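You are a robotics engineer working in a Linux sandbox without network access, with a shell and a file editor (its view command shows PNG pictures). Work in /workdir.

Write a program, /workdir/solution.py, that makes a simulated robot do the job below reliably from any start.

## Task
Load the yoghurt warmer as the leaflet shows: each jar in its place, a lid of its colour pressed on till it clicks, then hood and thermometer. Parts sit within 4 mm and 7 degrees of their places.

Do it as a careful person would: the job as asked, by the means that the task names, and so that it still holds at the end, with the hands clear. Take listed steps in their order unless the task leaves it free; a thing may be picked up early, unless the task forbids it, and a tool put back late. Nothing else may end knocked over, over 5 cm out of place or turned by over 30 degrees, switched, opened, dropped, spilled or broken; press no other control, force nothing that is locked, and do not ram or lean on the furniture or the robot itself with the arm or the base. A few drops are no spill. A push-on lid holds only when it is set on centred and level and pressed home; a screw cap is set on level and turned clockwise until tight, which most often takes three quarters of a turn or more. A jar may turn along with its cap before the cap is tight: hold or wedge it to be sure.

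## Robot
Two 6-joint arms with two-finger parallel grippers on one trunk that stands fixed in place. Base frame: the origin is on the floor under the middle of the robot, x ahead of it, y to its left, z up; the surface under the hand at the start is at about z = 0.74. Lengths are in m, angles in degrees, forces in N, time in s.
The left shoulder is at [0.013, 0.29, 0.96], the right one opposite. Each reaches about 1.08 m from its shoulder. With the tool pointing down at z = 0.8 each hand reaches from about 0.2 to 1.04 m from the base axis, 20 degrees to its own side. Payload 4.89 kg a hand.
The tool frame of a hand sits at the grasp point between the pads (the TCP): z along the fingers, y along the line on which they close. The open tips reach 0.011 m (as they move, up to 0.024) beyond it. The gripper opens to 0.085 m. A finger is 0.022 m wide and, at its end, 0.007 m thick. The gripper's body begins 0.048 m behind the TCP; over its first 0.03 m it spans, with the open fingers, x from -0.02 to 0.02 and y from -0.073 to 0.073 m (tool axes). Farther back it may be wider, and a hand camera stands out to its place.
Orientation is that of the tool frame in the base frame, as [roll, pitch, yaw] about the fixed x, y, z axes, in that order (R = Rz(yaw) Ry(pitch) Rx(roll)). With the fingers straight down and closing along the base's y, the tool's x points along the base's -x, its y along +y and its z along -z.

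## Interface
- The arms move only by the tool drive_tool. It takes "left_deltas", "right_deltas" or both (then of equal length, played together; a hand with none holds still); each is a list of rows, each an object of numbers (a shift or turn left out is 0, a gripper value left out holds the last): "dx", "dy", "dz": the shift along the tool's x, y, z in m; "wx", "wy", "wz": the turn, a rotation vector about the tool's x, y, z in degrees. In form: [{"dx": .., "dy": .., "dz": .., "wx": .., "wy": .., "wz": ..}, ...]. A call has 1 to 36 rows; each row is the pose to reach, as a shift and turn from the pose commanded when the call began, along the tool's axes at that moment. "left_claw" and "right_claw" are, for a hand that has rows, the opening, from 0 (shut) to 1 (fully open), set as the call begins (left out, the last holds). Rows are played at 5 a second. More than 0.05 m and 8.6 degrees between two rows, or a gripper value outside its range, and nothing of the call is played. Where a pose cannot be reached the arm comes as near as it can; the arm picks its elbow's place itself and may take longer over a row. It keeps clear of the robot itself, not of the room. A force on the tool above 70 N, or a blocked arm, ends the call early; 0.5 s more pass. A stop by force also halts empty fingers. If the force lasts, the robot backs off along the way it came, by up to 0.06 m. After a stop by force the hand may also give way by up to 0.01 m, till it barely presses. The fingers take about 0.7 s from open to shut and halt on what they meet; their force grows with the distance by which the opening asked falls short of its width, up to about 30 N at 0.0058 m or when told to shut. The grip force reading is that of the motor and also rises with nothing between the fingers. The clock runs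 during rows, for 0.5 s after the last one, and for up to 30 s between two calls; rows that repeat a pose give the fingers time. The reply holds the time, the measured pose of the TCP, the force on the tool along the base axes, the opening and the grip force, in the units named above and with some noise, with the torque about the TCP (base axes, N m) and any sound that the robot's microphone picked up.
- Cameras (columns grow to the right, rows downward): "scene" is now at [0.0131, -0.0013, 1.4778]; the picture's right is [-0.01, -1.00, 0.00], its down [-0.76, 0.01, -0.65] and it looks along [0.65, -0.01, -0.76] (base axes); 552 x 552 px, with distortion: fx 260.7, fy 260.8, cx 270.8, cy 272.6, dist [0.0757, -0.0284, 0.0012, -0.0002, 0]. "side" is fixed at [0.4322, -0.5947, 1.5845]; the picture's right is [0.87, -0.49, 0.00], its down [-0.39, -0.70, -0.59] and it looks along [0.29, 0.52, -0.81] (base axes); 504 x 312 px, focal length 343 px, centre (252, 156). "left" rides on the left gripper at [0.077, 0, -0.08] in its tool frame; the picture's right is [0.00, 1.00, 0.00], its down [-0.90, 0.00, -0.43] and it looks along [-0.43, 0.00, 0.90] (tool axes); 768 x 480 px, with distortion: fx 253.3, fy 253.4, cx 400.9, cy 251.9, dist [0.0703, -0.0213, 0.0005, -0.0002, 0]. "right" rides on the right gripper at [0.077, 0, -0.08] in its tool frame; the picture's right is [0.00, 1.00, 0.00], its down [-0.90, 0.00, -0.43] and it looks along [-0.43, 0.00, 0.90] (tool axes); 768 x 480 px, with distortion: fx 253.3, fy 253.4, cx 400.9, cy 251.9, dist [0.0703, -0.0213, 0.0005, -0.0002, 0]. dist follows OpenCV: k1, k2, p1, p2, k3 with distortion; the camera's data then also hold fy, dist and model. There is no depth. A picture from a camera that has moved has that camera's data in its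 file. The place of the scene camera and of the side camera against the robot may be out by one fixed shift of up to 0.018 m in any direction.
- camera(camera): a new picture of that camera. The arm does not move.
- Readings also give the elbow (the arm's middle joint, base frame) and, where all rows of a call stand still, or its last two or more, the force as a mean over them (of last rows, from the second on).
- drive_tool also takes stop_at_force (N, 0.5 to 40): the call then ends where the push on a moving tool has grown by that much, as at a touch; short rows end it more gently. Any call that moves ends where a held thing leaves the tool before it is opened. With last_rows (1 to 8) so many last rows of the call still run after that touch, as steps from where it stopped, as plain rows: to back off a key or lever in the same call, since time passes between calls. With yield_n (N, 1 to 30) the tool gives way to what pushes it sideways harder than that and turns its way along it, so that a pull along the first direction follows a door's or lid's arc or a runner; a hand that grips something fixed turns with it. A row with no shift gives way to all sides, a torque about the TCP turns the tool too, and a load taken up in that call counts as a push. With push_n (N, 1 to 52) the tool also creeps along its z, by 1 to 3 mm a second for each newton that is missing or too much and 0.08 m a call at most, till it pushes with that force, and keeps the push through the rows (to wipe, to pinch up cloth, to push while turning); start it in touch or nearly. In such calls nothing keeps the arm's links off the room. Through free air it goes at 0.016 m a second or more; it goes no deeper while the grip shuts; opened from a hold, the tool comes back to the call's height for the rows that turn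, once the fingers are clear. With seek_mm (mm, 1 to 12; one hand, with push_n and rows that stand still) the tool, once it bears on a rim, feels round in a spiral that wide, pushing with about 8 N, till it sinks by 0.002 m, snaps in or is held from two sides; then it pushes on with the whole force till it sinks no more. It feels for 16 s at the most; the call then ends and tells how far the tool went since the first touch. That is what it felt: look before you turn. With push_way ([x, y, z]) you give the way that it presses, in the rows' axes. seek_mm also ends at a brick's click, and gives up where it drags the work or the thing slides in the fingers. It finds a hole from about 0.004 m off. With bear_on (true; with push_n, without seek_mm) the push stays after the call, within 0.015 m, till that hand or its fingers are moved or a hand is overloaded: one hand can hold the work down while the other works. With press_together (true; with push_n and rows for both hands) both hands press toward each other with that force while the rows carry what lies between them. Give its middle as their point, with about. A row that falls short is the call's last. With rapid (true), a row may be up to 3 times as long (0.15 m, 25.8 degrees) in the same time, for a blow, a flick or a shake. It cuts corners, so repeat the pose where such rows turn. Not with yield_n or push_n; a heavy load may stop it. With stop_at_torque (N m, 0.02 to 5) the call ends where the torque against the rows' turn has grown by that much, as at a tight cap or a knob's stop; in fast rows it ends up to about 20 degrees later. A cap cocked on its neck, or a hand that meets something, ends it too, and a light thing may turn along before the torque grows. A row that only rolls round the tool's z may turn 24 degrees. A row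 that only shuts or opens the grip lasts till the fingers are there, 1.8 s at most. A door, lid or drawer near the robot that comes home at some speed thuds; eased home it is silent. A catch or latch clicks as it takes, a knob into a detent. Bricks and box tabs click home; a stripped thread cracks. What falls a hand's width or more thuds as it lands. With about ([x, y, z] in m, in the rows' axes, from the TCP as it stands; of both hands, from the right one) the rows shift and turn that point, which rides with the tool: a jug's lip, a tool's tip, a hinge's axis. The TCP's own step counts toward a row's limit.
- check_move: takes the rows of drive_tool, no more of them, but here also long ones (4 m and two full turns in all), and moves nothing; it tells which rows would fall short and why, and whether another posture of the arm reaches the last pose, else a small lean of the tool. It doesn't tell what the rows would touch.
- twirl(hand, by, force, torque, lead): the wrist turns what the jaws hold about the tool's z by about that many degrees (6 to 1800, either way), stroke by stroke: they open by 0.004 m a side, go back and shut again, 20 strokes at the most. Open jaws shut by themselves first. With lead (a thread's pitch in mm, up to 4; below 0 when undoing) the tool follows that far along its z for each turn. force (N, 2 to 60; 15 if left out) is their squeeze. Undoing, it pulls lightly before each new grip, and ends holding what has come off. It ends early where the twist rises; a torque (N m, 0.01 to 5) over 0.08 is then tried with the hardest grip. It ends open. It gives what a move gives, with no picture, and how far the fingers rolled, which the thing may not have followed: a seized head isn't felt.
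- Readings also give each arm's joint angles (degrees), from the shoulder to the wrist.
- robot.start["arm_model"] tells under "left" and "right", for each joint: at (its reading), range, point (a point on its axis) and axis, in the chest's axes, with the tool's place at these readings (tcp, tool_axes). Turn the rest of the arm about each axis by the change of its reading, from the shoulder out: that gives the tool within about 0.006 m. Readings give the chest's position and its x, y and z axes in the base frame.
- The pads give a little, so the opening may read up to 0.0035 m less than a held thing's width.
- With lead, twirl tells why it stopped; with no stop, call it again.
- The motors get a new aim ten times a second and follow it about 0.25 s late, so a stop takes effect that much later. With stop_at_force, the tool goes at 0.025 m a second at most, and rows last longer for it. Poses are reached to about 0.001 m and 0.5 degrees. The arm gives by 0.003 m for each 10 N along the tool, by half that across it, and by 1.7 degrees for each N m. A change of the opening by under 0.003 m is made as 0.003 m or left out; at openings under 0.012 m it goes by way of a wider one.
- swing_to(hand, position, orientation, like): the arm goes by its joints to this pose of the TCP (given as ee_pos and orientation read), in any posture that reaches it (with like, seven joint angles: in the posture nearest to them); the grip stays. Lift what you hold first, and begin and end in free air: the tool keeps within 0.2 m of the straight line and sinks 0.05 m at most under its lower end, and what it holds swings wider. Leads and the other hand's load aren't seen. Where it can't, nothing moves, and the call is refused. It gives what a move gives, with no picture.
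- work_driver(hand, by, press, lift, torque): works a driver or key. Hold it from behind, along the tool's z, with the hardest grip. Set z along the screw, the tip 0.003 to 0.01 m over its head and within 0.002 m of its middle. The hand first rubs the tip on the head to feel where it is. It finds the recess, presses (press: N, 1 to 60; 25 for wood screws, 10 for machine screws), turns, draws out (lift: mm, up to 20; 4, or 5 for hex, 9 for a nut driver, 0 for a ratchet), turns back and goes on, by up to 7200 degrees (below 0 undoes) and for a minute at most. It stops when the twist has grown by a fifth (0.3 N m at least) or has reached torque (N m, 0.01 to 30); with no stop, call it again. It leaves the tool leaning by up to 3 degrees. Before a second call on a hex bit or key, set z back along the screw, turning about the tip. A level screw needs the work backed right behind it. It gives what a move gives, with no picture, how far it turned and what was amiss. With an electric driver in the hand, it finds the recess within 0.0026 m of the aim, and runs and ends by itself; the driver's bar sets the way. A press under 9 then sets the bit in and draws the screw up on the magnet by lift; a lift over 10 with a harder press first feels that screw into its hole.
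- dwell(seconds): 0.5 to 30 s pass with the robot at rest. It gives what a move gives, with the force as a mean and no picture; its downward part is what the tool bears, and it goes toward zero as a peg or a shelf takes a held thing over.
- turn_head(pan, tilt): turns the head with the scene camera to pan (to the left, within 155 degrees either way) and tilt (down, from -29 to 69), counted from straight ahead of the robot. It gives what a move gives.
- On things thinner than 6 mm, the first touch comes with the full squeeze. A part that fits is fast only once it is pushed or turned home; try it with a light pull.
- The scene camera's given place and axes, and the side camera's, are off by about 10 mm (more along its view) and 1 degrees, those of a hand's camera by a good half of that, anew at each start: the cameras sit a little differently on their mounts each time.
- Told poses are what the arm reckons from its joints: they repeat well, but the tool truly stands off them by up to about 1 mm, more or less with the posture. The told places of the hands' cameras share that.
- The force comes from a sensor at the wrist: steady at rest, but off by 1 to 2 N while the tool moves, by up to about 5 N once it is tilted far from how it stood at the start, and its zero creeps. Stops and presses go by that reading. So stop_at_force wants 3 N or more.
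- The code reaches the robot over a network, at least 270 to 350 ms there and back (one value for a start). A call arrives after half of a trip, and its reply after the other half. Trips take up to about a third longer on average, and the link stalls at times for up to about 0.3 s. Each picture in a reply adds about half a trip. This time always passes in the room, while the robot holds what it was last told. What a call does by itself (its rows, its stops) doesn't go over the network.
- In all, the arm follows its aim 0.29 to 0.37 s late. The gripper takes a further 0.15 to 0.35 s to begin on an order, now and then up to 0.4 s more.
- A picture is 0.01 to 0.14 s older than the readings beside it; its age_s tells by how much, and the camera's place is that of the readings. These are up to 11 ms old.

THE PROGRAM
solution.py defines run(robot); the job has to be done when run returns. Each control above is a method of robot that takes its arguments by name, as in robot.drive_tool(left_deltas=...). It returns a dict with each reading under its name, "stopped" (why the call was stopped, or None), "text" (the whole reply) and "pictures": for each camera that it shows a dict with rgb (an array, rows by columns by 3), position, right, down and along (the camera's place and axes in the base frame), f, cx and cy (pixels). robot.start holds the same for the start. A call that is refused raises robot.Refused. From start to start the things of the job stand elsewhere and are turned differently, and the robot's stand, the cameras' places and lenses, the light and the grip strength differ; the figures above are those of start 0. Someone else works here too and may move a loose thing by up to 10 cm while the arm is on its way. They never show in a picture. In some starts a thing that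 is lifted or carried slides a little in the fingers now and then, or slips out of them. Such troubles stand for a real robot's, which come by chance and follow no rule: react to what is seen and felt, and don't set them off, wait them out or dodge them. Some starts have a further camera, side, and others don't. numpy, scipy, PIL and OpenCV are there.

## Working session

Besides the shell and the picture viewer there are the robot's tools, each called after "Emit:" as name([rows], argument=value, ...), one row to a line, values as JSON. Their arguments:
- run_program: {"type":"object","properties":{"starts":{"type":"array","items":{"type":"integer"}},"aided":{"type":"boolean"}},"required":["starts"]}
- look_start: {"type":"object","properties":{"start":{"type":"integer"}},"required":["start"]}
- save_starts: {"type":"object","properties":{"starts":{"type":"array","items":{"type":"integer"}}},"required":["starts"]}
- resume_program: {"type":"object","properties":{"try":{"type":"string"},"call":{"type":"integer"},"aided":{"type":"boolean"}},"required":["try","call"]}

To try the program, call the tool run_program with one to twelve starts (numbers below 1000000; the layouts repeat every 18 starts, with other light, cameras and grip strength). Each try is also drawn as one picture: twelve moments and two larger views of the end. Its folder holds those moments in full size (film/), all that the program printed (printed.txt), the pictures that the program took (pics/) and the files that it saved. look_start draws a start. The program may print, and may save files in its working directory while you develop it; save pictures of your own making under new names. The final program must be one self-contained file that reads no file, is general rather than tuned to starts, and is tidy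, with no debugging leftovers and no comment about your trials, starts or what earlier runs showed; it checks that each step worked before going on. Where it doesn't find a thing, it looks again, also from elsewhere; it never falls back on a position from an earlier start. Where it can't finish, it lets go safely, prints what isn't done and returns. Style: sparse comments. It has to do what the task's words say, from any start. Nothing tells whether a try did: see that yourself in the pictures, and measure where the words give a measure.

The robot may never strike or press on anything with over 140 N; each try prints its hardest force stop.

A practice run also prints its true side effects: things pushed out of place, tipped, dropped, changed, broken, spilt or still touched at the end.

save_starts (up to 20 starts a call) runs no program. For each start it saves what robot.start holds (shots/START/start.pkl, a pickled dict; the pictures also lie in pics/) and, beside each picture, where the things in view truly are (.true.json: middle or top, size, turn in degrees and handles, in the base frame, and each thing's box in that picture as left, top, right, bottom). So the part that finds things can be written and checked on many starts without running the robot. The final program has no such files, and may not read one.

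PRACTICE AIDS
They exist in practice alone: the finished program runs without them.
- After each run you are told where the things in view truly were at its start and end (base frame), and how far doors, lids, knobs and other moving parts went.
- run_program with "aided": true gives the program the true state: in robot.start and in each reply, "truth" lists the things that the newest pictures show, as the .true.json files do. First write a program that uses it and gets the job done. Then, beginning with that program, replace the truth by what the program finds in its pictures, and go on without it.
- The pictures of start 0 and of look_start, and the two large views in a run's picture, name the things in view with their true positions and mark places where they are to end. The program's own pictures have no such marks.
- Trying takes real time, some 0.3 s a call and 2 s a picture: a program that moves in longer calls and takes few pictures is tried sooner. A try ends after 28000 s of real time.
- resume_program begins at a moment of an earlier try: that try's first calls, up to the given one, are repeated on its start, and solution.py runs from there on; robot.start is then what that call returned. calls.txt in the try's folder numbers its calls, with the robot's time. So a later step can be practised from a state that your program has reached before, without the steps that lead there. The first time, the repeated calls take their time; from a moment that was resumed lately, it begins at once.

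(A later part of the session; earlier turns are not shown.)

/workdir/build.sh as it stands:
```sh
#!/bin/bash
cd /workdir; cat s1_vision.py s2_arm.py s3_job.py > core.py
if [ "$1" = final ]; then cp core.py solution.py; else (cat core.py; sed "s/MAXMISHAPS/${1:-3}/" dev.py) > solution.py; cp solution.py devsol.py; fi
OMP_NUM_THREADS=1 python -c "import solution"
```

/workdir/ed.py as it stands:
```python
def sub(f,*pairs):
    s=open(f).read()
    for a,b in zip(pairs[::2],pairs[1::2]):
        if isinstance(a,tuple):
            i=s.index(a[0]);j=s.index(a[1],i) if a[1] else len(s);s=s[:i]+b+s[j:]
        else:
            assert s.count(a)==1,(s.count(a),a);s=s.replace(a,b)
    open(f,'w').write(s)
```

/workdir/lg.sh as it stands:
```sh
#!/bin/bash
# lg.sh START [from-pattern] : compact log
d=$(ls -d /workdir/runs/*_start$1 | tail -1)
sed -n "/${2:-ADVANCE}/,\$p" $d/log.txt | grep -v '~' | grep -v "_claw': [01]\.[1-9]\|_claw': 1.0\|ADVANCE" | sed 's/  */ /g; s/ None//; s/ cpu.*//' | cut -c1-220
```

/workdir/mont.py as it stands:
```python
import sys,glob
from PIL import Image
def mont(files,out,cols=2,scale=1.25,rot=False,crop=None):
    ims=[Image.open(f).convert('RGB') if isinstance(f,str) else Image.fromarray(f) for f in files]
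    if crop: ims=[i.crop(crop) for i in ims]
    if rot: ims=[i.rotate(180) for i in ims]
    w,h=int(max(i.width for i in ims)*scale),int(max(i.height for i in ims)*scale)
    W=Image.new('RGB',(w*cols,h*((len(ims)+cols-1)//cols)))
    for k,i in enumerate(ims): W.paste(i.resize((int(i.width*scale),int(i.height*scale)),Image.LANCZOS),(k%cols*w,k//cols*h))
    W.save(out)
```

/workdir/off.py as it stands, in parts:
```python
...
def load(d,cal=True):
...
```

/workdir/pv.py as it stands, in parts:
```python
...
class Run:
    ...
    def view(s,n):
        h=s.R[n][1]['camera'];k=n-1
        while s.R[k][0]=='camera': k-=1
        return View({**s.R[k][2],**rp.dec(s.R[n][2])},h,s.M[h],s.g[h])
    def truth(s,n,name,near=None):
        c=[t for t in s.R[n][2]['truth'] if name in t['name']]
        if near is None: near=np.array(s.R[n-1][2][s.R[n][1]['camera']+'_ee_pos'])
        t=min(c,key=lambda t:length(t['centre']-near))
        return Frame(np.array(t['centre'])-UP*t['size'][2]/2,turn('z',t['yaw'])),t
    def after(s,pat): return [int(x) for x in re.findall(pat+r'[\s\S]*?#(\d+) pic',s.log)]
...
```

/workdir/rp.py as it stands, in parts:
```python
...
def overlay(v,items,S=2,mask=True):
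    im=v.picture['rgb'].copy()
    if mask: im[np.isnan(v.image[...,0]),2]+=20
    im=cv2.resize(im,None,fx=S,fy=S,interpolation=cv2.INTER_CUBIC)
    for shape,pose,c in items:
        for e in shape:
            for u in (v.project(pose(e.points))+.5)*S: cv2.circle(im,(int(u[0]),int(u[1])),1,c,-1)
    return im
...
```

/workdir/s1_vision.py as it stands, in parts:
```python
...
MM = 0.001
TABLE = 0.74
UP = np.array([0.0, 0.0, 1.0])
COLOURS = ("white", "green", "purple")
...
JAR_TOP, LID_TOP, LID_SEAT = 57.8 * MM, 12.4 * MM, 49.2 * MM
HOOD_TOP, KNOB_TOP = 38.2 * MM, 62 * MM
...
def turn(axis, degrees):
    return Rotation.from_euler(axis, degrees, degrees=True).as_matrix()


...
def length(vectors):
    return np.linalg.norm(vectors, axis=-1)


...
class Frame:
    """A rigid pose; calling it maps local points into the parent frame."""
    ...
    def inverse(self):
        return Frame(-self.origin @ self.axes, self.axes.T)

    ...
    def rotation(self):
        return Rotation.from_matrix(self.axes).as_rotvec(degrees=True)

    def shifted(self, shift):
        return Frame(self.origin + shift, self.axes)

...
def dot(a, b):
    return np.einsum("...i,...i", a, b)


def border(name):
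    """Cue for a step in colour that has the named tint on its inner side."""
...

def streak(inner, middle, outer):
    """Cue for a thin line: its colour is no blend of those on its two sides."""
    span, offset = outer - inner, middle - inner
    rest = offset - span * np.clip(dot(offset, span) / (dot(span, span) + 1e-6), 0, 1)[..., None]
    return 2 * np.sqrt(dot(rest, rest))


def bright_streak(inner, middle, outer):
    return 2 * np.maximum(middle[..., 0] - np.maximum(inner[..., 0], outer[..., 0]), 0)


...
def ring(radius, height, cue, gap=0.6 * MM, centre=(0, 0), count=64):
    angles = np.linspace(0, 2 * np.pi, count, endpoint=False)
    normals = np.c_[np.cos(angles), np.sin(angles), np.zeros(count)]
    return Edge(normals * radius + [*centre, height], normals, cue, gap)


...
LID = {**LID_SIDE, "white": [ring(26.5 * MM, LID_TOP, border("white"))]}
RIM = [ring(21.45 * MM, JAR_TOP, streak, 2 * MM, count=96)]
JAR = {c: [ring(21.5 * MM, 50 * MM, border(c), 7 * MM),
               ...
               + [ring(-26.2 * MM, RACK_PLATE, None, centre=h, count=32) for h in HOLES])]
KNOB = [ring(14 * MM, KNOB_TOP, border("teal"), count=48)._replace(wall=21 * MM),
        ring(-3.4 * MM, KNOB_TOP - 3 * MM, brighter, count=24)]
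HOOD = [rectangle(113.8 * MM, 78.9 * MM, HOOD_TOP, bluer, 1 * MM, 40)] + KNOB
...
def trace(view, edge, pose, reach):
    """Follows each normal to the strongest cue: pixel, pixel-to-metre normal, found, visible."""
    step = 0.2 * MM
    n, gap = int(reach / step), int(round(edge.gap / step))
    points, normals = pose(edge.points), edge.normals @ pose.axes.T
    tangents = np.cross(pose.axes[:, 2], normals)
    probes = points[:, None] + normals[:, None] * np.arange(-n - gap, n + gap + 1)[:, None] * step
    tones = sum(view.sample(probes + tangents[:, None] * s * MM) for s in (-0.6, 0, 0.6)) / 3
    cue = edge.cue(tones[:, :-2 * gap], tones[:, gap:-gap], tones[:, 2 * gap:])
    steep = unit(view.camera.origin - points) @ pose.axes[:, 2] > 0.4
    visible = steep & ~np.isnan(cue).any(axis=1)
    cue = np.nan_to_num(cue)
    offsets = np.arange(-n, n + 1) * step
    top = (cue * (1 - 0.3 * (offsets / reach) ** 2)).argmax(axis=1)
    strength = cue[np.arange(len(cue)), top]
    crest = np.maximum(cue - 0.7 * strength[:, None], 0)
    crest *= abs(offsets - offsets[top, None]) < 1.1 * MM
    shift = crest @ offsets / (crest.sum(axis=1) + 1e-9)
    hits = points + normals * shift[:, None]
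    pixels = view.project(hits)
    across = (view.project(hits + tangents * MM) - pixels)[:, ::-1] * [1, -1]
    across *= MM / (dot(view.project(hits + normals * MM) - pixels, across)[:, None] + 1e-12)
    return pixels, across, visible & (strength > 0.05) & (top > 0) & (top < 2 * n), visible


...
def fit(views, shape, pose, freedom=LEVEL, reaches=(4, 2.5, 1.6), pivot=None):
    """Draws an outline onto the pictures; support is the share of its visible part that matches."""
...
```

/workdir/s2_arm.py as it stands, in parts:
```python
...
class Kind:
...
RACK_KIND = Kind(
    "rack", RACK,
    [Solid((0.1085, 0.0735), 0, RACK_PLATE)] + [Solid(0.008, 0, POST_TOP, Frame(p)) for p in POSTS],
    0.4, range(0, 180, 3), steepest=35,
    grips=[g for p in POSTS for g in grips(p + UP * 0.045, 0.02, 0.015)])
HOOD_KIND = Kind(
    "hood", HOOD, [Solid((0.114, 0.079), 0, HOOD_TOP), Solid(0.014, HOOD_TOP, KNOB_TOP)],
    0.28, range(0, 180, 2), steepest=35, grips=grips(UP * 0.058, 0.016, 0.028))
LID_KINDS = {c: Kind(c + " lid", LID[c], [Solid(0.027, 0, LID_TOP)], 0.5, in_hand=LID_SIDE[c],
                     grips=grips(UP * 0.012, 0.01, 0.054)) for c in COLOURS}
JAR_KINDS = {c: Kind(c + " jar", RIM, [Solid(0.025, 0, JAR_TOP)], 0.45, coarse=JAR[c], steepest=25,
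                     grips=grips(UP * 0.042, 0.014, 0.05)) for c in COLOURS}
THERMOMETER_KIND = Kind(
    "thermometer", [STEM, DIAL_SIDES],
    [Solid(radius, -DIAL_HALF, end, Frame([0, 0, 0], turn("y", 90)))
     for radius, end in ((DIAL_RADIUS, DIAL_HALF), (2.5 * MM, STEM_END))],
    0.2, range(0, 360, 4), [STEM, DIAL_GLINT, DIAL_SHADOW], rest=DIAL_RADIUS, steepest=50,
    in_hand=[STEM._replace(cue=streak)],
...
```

```bash
cd /workdir && python - <<'E'
from ed import sub
sub('s1_vision.py',
('def streak','def bright_streak'),'''def excess(inner, middle, outer):
    """What is left of a thin line's colour after taking away any blend of its two sides."""
    span, offset = outer - inner, middle - inner
    return offset - span * np.clip(dot(offset, span) / (dot(span, span) + 1e-6), 0, 1)[..., None]


def streak(*tones):
    return 2 * length(excess(*tones))


def glass_streak(*tones):
    rest = excess(*tones)
    return 2 * np.maximum(rest[..., 0], 0) + 4 * np.maximum(rest[..., 2] - rest[..., 1], 0)


''',
'RIM = [ring(21.45 * MM, JAR_TOP, streak, 2 * MM, count=96)]',
'''RIM = {c: [ring(21.45 * MM, JAR_TOP, glass_streak if c == "white" else streak, 2 * MM, count=96)]
       for c in COLOURS}''',
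('KNOB = [','HOOD = '),'''KNOB = [ring(13.4 * MM, KNOB_TOP, border("teal"), count=48)._replace(wall=20 * MM),
        ring(-3.2 * MM, KNOB_TOP - 3.3 * MM, brighter, count=24)]
''',
'axes[:, 2] > 0.4','axes[:, 2] > 0.25')
sub('s2_arm.py','Kind(c + " jar", RIM, ','Kind(c + " jar", RIM[c], ')
E
./build.sh 3; cat > t13.py <<'E'
from pv import *
import pickle,glob,collections
KINDS={k.name:k for k in [RACK_KIND,HOOD_KIND,THERMOMETER_KIND,*LID_KINDS.values(),*JAR_KINDS.values()]}
def data(pat=''):
    for f in sorted(glob.glob('/tmp/ih_*.pkl')):
        L=[l for l in pickle.load(open(f,'rb')) if pat in l[2]]
        if not L: continue
        R=Run(L[0][0])
        for d,n,name,o,ax,anchor,lean in L: yield d[-1],n,KINDS[name],R.view(n),Frame(o,ax),anchor,lean
def inhand(view,kind,local,anchor):
    pose=view.tool@local;pivot=Frame(pose(anchor),view.tool.axes)
    F=[]
    for drop,swing in product((0,5,10),(0,-6,6)):
        g=(pivot@Frame([0,0,0],turn('y',swing))@pivot.inverse()@pose).shifted(-UP*drop*MM)
        f=fit([view],kind.in_hand or kind.shape,g,(3,.3,3,0,4,2*(len(kind.yaws)>1)),pivot=pivot)
        F.append((f.support-0.05*bool(drop or swing),f))
    return max(F,key=lambda x:x[0])[1]
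if __name__=='__main__':
  S=collections.defaultdict(list)
  for d,n,k,v,L,a,lean in data(sys.argv[1]):
    P=v.tool@L;pv=Frame(P(a),v.tool.axes);row=[]
    for up,sw in ((0,0),(7,0),(12,0),(3,8)):
        B=(pv@Frame([0,0,0],turn('y',sw))@pv.inverse()@P).shifted(UP*up*MM)
        f=inhand(v,k,v.tool.inverse()@B,a);e=(f.pose.origin-P.origin)@turn('z',v.tool.yaw)*1e3;r=(f.pose@P.inverse()).rotation@turn('z',v.tool.yaw)
        row.append(np.r_[f.support,f.seen,e[0],e[2],r[1],r[2]])
    row=np.array(row);S[k.name].append(row)
    if abs(row[:,2:4]).max()>1.8 or row[0,0]<.55: print(d,n,k.name,int(lean),row[0],row[1:,2:5].ravel())
  for k,r in S.items():
    r=np.array(r)[:,0];print(k,len(r),'median',np.median(r,0),'sd',r.std(0))
E
export OMP_NUM_THREADS=1; (python t13.py jar > /tmp/o1; python t13.py rack >>/tmp/o1) & (python t13.py lid > /tmp/o2;  python t13.py hood >>/tmp/o2); wait; cat /tmp/o1 /tmp/o2 | sed 's/  */ /g'
```

```text
2 73 purple jar 0 [ 1. 0.6 -0.2 -0.1 0.2 -0. ] [-2.1 -1.1 1.1 0.5 0.3 -0.1 1.1 0.6 -0.4]
2 88 green jar 0 [ 1. 0.6 -0.3 -0.1 0.1 0. ] [ 0.3 0.2 -0.2 0.3 0.2 -0.2 4.7 -6.5 -7.9]
2 105 white jar 0 [ 1. 0.6 -0.2 -1.4 -0.1 -0. ] [-1.3 -1.9 0.4 1.4 -0.6 -1.2 0. -1.3 -0.2]
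2 121 purple jar 12 [ 0.9 0.6 0.9 -0.2 -0.2 0. ] [ 1.6 -0.1 -2.2 1.4 -0.2 -2.2 2. -2.4 -3. ]
2 136 green jar 21 [ 0.8 0.6 -1.4 -0.1 0.2 -0. ] [-1. 2. 2.3 -1.1 1.9 2.3 1. -1.3 -2.7]
2 151 white jar 0 [1. 0.6 0.2 0.4 0. 0. ] [ 0.8 0.7 -0.2 0.8 0.7 -0.3 2.1 1.4 -0.9]
0 90 purple jar 0 [ 1. 0.6 -1.7 -1.5 0.9 0. ] [-2.8 -2.1 1.3 0.5 -0.2 -0.1 -0.7 -0.9 0.3]
0 105 purple jar 0 [ 0.9 0.6 -0.1 -1.3 -0. 0. ] [-1.7 -2.1 0.7 1.7 -0.3 -0.9 -0.6 -1.6 0.2]
0 120 green jar 0 [ 0.9 0.6 -0.2 -0.7 0.2 0. ] [-2.1 -1.7 1.2 -0.2 -0.6 0.2 1.2 0.1 -0.4]
0 135 white jar 0 [ 1. 0.6 0. -0.6 -0.1 0. ] [ 0.4 -0.4 -0.3 0.4 -0.4 -0.3 1.9 0.5 -1. ]
0 150 white jar 21 [ 0.9 0.6 -0.7 -0.8 -0.4 0. ] [ 1.2 -2. -3. -1.2 1.4 2.4 0.3 1.9 2. ]
1 89 green jar 0 [ 0.9 0.6 2.1 -9. -6.9 0. ] [ 3. -0.4 -2.5 -5.4 13.4 11.9 3.2 -8.2 -7.3]
3 117 purple jar 0 [ 0.9 0.6 -0.6 -0.9 0.2 0. ] [-2.1 -1.7 0.8 -0.4 -0.7 0.1 -1.2 -1.3 0.3]
3 132 green jar 22 [ 0.6 0.6 1.6 -0.7 -1.6 0. ] [ 1.9 -1.7 -3.2 -3.4 2.5 4.8 2.3 -1.6 -3.3]
3 149 white jar 12 [ 1. 0.6 0.4 -0.7 -0.5 0. ] [-0.9 -1.4 -0.3 1.9 -0.2 -2.4 -0.3 -1. -0.3]
4 102 purple jar 0 [ 0.9 0.6 0.6 -0.3 -0.6 0. ] [-0.3 -0.8 -0.1 2.1 0.4 -1.3 0.3 -0.5 -0.4]
4 133 green jar 21 [ 0.9 0.6 -1. -1.2 -1.1 -0. ] [ 4. 0.6 -4.7 4. 0.5 -4.8 5. -1.7 -7. ]
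4 197 purple jar 21 [ 0.9 0.6 1.1 -0.4 -0.3 0. ] [-1.6 1.4 3.2 -2.6 2.6 5.1 2.4 -1.2 -2. ]
5 90 green jar 12 [ 0.9 0.6 -1.4 -0.4 0.4 0. ] [ 0.6 -2.1 -2.5 0.2 2.1 1.6 5. -4.9 -8.4]
5 203 green jar 0 [ 0.9 0.6 -1.3 -0.9 0.5 -0. ] [-0.6 -0.6 0.2 -0.4 -0.5 0.1 4.1 1. -5.1]
5 236 purple jar 21 [ 0.7 0.6 0.6 0.5 -0.2 -0. ] [ 0.5 -1.8 -3.1 -0.6 1.9 2.2 1.3 -1.6 -3.3]
6 78 green jar 12 [ 0.8 0.6 -0.1 -0.6 -0.1 0. ] [-3. -0.7 6.1 0.9 -0.5 -2.7 5.8 -5.5 -8.7]
6 93 purple jar 12 [ 0.9 0.6 -1.7 -1.5 0.1 0. ] [-2.9 -1.3 3.8 -0.7 1.1 1.5 -2. -1.7 0.1]
6 162 white jar 0 [ 1. 0.6 0.5 0. -0.1 -0. ] [ 1.2 0.4 -0.4 1.3 0.4 -0.4 2. 0.8 -0.8]
6 191 purple jar 12 [ 0.9 0.6 -0.5 -1.1 -0. -0. ] [-2.3 -1.2 3.8 -2. 1.1 2.8 -1.1 -1.4 0.2]
6 209 white jar 42 [ 0. 0. 0. -0. 0. 0.] [-0. 7. 0. 0. 12. 0. 5.8 3.4 -8. ]
6 225 white jar 0 [ 1. 0.6 0.1 -0.7 -0.1 -0. ] [ 1.1 -0.1 -0.6 1.1 -0.1 -0.6 1.8 0.3 -1. ]
purple jar 15 median [ 0.9 0.6 -0.1 -0.5 -0. 0. ] sd [0.1 0. 0.8 0.6 0.3 0. ]
green jar 15 median [ 0.9 0.6 -0.5 -0.7 0.1 -0. ] sd [0.1 0. 1.1 2.1 1.8 0. ]
white jar 15 median [ 1. 0.6 0. -0.6 -0.1 0. ] sd [0.2 0.1 0.6 0.5 0.3 0. ]
rack 14 median [ 0.9 0.7 0.1 -0. -0.3 -0.1] sd [0. 0.1 0.3 0.3 0.1 0.1]
2 202 white lid 0 [ 0.9 0.7 0.7 1. -0.7 0. ] [ 1.8 2.3 -2.4 1.8 2.3 -2.5 2.2 2.8 -3.1]
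2 270 white lid 0 [ 1. 0.7 0.2 1. -0.2 0. ] [-0.3 0.4 1. -0.2 0.4 1. 1.3 2.4 -2.3]
0 253 green lid 0 [ 1. 0.7 -0.4 -1.3 0.2 -0. ] [-1.4 -2.7 3. -0.3 -1. -0.2 -1. -2.1 1.2]
0 295 white lid 0 [ 1. 0.7 0.7 1.4 -0.8 -0. ] [ 0.3 0.8 0.2 0.4 0.9 0.1 1.6 2.6 -2.7]
1 189 green lid 0 [ 1. 0.7 -0.6 -1.5 0.3 0. ] [-0.9 -1.9 0.9 -0.9 -1.9 1. -0.7 -1.6 0.3]
1 276 white lid 0 [ 0.9 0.7 -0. 0.7 -0.5 -0. ] [-1.1 -0.7 1.7 0.3 1.1 -1.1 1.5 2.7 -3.4]
3 164 white lid 0 [ 0.7 0.7 0.4 0.7 -0.1 -0. ] [ 1. 1.5 -1. 1.1 1.6 -1.1 1.6 2.3 -1.9]
3 185 green lid 0 [ 1. 0.7 -0.6 -1.8 -0.5 0. ] [-0.5 -1.6 -0.8 0.6 -0.3 -2.3 -1.1 -2.4 -0. ]
3 206 purple lid 0 [ 1. 0.7 -0.2 -0.5 -1.4 -0. ] [-1.4 -2. 0.6 0.1 -0.1 -1.8 -1.2 -1.7 -0. ]
3 227 green lid 0 [ 0.9 0.7 -0.1 -1.1 0.2 -0. ] [-0.9 -2.1 1.3 0.5 -0.4 -0.5 -0.7 -1.9 0.7]
3 248 white lid 0 [ 0.5 0.7 -0.3 0.6 -0.1 0. ] [-2.5 -1.9 2.7 0.8 2. -1.4 -1. -0.3 0.2]
4 267 white lid 0 [ 0.2 0.7 2.9 -5.4 -6.7 0. ] [ -1.4 7.8 -0.8 0.1 10.7 -1.3 1.9 4.5 -17.5]
4 274 white lid 0 [ 0.2 0.7 1.7 -9.6 -0.9 -0. ] [ -1.8 6.9 -2.2 1.7 11.7 -6.9 1.5 4.3 -17.9]
4 281 white lid 0 [ 0.1 0.7 0.6 0.7 0.5 -0. ] [ -1.4 7.4 -1.8 0.1 10.5 -2.1 2. 4. -18.7]
4 288 white lid 0 [ 0.2 0.7 2.2 -9.7 -1. -0. ] [ -1.4 7.2 -2.6 2.1 11.8 -7.7 1.4 4.3 -17. ]
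5 274 white lid 0 [ 0.8 0.7 -1.5 3.2 4.5 -0. ] [-0.1 5.1 0.6 -0.1 5.1 0.6 0.3 5.9 -1.5]
5 359 white lid 0 [ 1. 0.7 0.9 1.6 -0.8 0. ] [ 1.1 1.9 -1.1 1.1 1.9 -1.1 1.6 2.6 -2.4]
5 373 white lid 0 [ 0.6 0.7 0.7 1.3 -1. -0. ] [ 0.8 2. -0. 0.8 2. -0. 1.7 2.5 -3.6]
6 240 white lid 0 [ 0.9 0.7 0.2 0.2 -0.2 0. ] [-1. -1.4 3.3 -0.2 -0.3 1.3 1.5 2.1 -3.3]
6 302 green lid 0 [ 0.9 0.7 -0.2 -1.7 0.6 0. ] [ 0. -1.4 0.1 0. -1.4 0.1 -0.9 -2.5 1.5]
6 341 green lid 0 [ 1. 0.7 -0. -1.4 -0. 0. ] [-0.3 -1.8 1. -0.3 -1.8 1. -0.1 -1.5 0. ]
6 394 green lid 0 [ 0.8 0.7 -0.8 -2.5 -11.6 -0. ] [ 0.4 -0.8 -13.1 0.4 -0.8 -13.1 1. 0.1 -13.9]
6 401 green lid 0 [ 0.2 0.7 -3.9 3.3 -0.2 -0. ] [-1.4 4.3 -6.4 0. 12.1 -0.2 -0.3 4.7 -8.8]
6 408 green lid 0 [ 0.2 0.7 1.3 -11. -6.5 -0.1] [ -2.2 8.9 -0. -1.4 13.4 -0.3 2.8 -7.7 -14.7]
6 415 green lid 0 [ 0.2 0.7 0.2 -9. -5. -0. ] [ -5. 5.2 7. -0.9 13. -0.3 3.5 -3.2 -16.5]
purple lid 11 median [ 1. 0.7 -0.2 -0.5 -0. 0. ] sd [0. 0. 0.4 0.3 0.8 0. ]
green lid 20 median [ 1. 0.7 -0.2 -1.2 0.1 0. ] sd [0.3 0. 1. 3. 3. 0. ]
white lid 18 median [ 0.9 0.7 0.3 0.7 -0.4 -0. ] sd [0.3 0. 1. 3.6 2. 0. ]
2 293 hood 0 [ 0.7 0.7 0.7 -2.9 -0.3 0.3] [ 0.7 -2.9 -0.3 3.7 16.9 -2.1 0.7 -2.9 -0.3]
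2 295 hood 0 [ 0.6 0.7 0.6 -3.6 -0.1 -0. ] [ 0.7 -3.6 -0.1 -0.8 15.6 2.2 1.2 -4.7 -1. ]
0 334 hood 0 [ 0.7 0.6 -1. -6.8 -0.2 0.1] [-1. -6.9 -0.3 -4.3 -1.7 1.2 -0.9 -7.1 -0.6]
0 336 hood 0 [ 0.8 0.6 -0.3 -7.3 -0.9 0.1] [-1.3 -6.1 0.8 -3.1 -2.2 -0. -0.3 -7.4 -0.9]
1 295 hood 0 [ 0.7 0.7 1.9 0.4 -0.9 0.5] [ 1.5 0.6 -0.2 1.5 0.6 -0.2 3. -0.3 -2.4]
hood 10 median [ 0.7 0.7 0.4 -1.1 -0.1 0. ] sd [0.1 0. 0.7 2.8 0.4 0.3]
```

```bash
cd /workdir && cat > t14.py <<'E'
from pv import *
ims=[]
for st in (2,0,1,3,5):
    R=Run(st)
    for n in R.after(r'PICK \w+ hood')[:1]+R.after(r'CONFIRM \w+ hood')[:1]:
        v=R.view(n);P,t=R.truth(n,'hood');P.origin[2]=TABLE+(.044 if P.origin[2]>.76 else 0)
        f=fit([v],HOOD,P,(4,4,4,3,3,2),(5,4,2.5,1.6));d=P.inverse()@f.pose
        g=fit([v],HOOD,P,(4,4,0,0,0,2))
        print(st,n,t['tilt'],t['centre'][2],'s%.2f'%f.support,d.origin*1e3,d.rotation,'level s%.2f'%g.support)
        if P.origin[2]>.76 and st in (5,3): ims.append(rp.overlay(v,[(HOOD,f.pose,(255,0,0))],2,False)[100:860,300:1300])
mont(ims,'v/a.png',cols=2,scale=.8,rot=True)
E
OMP_NUM_THREADS=1 python t14.py | sed 's/  */ /g'
```

```text
2 286 0 0.771 s0.94 [ 0.9 -0.2 0.1] [-0.5 -0.1 0.4] level s0.87
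2 301 0 0.815 s0.96 [ 0.5 -1.2 -0.2] [-0.3 0. -0.3] level s0.97
0 327 0 0.771 s0.89 [ 1.2 0. -0.5] [-0.4 -0.2 -0.3] level s0.78
0 344 3 0.819 s0.87 [ 0.3 -0.1 3.6] [-2.6 -0. -0.4] level s0.28
1 288 0 0.771 s0.98 [-0. -0.2 -0.4] [ 0.3 -0. -0.3] level s0.92
1 305 0 0.815 s0.91 [ 0. -0.6 0. ] [ 0.3 -0. -0.2] level s0.93
3 299 0 0.771 s0.89 [ 0.7 -0.6 -0. ] [-0.2 -0. -0. ] level s0.90
3 314 0 0.815 s0.92 [ 0.5 0.3 -0.2] [-0.2 0. 0.1] level s0.90
5 389 0 0.771 s0.93 [-1.1 0.7 0.4] [-0.2 0.1 0.3] level s0.88
5 404 3 0.818 s0.87 [-0.4 1.5 3.9] [ 2.3 -0. -0.1] level s0.34
```

View /workdir/v/a.png

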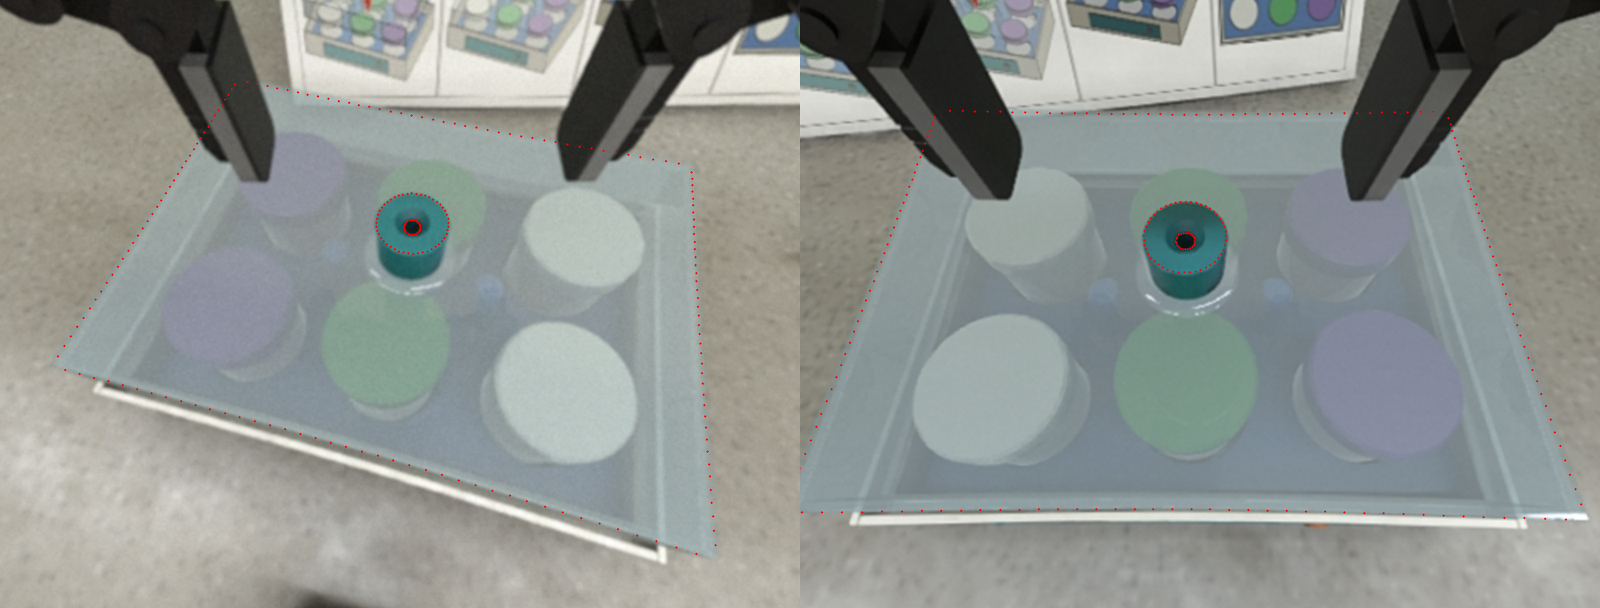

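```bash
cd /workdir && ./lg.sh 3 "PICK.*thermo" | grep -v "pic \|fit s\|find_w\|measure" | head -24; ./lg.sh 1 "INSERT.*hood \[" | grep -v "pic \|fit s\|find_w\|measure" | head -16
```

```text
PICK right thermometer grip(w36 lean45)
 examine_thermometer [846.1 -5. 758. ] y96.8 
 #323 t752 r [845.9 -11. 28.1] F [2.6 0.6 1.8] w60.0 {'force': 5} 
 #324 t754 r [845.9 -11. 28.4] F [2.1 0.7 2.2] w35.5 {'_claw': 0.0} 
INSERT right hood [ 0. 0. 68.5] y105.0
MISHAP the place for the thermometer is not in sight
FREE_HANDS
SET_DOWN right [690. 80. 758.] y0.0
 #343 t796 r [683.8 80.7 47.3] F [ 2.5 -0.6 1.2] w35.5 {'force': 5} 
 #344 t799 r [684. 80.5 28.4] F [ 1.9 -0.1 1. ] w35.5 {'force': 5} touch
SURVEY 0
 examine_thermometer [690.7 74.4 758. ] y1.2 
 spot block [574 269 0]; thermometer [690 74 1]
PLAN_RELAY thermometer [24]
PICK right thermometer grip(w36 lean45)
 examine_thermometer [690.5 74.6 758. ] y0.7 
 #389 t894 r [683.5 74.7 29.2] F [2.8 0. 0.4] w60.0 {'force': 5} 
 #390 t896 r [683.4 74.6 29.2] F [3.1 0.4 0.8] w35.2 {'_claw': 0.0} 
INSERT right hood [ 0. 0. 68.5] y150.0
MISHAP the place for the thermometer is not in sight
FREE_HANDS
SET_DOWN right [690. 80. 758.] y0.0
 #408 t936 r [683.4 80.3 48.8] F [2.5 0. 0.4] w35.2 {'force': 5} 
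 #409 t939 r [683.6 80.4 29.2] F [ 2.8 -0.7 1.4] w35.2 {'force': 5} touch
INSERT left hood [ 0. 0. 68.5] y75.0
MISHAP the place for the thermometer is not in sight
FREE_HANDS
SET_DOWN left [660. -40. 758.] y0.0
 #346 t825 l [653. -40.1 48.1] F [ 0.1 0.2 -3.2] w35.1 {'force': 5} 
 #347 t828 l [653.5 -40.1 29.1] F [ 0. -0.2 -2.8] w35.1 {'force': 5} touch
SURVEY 0.04
 examine_thermometer [660.4 -40.3 758. ] y1.7 
 spot block [474 168 0]; thermometer [660 -40 1]
PICK left thermometer grip(w36 lean45)
 examine_thermometer [661.3 -39.9 758. ] y1.4 
 #391 t922 l [654.5 -40.2 28.5] F [ 0. 0.2 -3.1] w60.1 {'force': 5} 
 #392 t925 l [654.5 -40.2 28.7] F [-0.2 0.3 -3.1] w35.1 {'_claw': 0.0} 
INSERT left hood [ 0. 0. 68.5] y75.0
MISHAP the place for the thermometer is not in sight
FREE_HANDS
```

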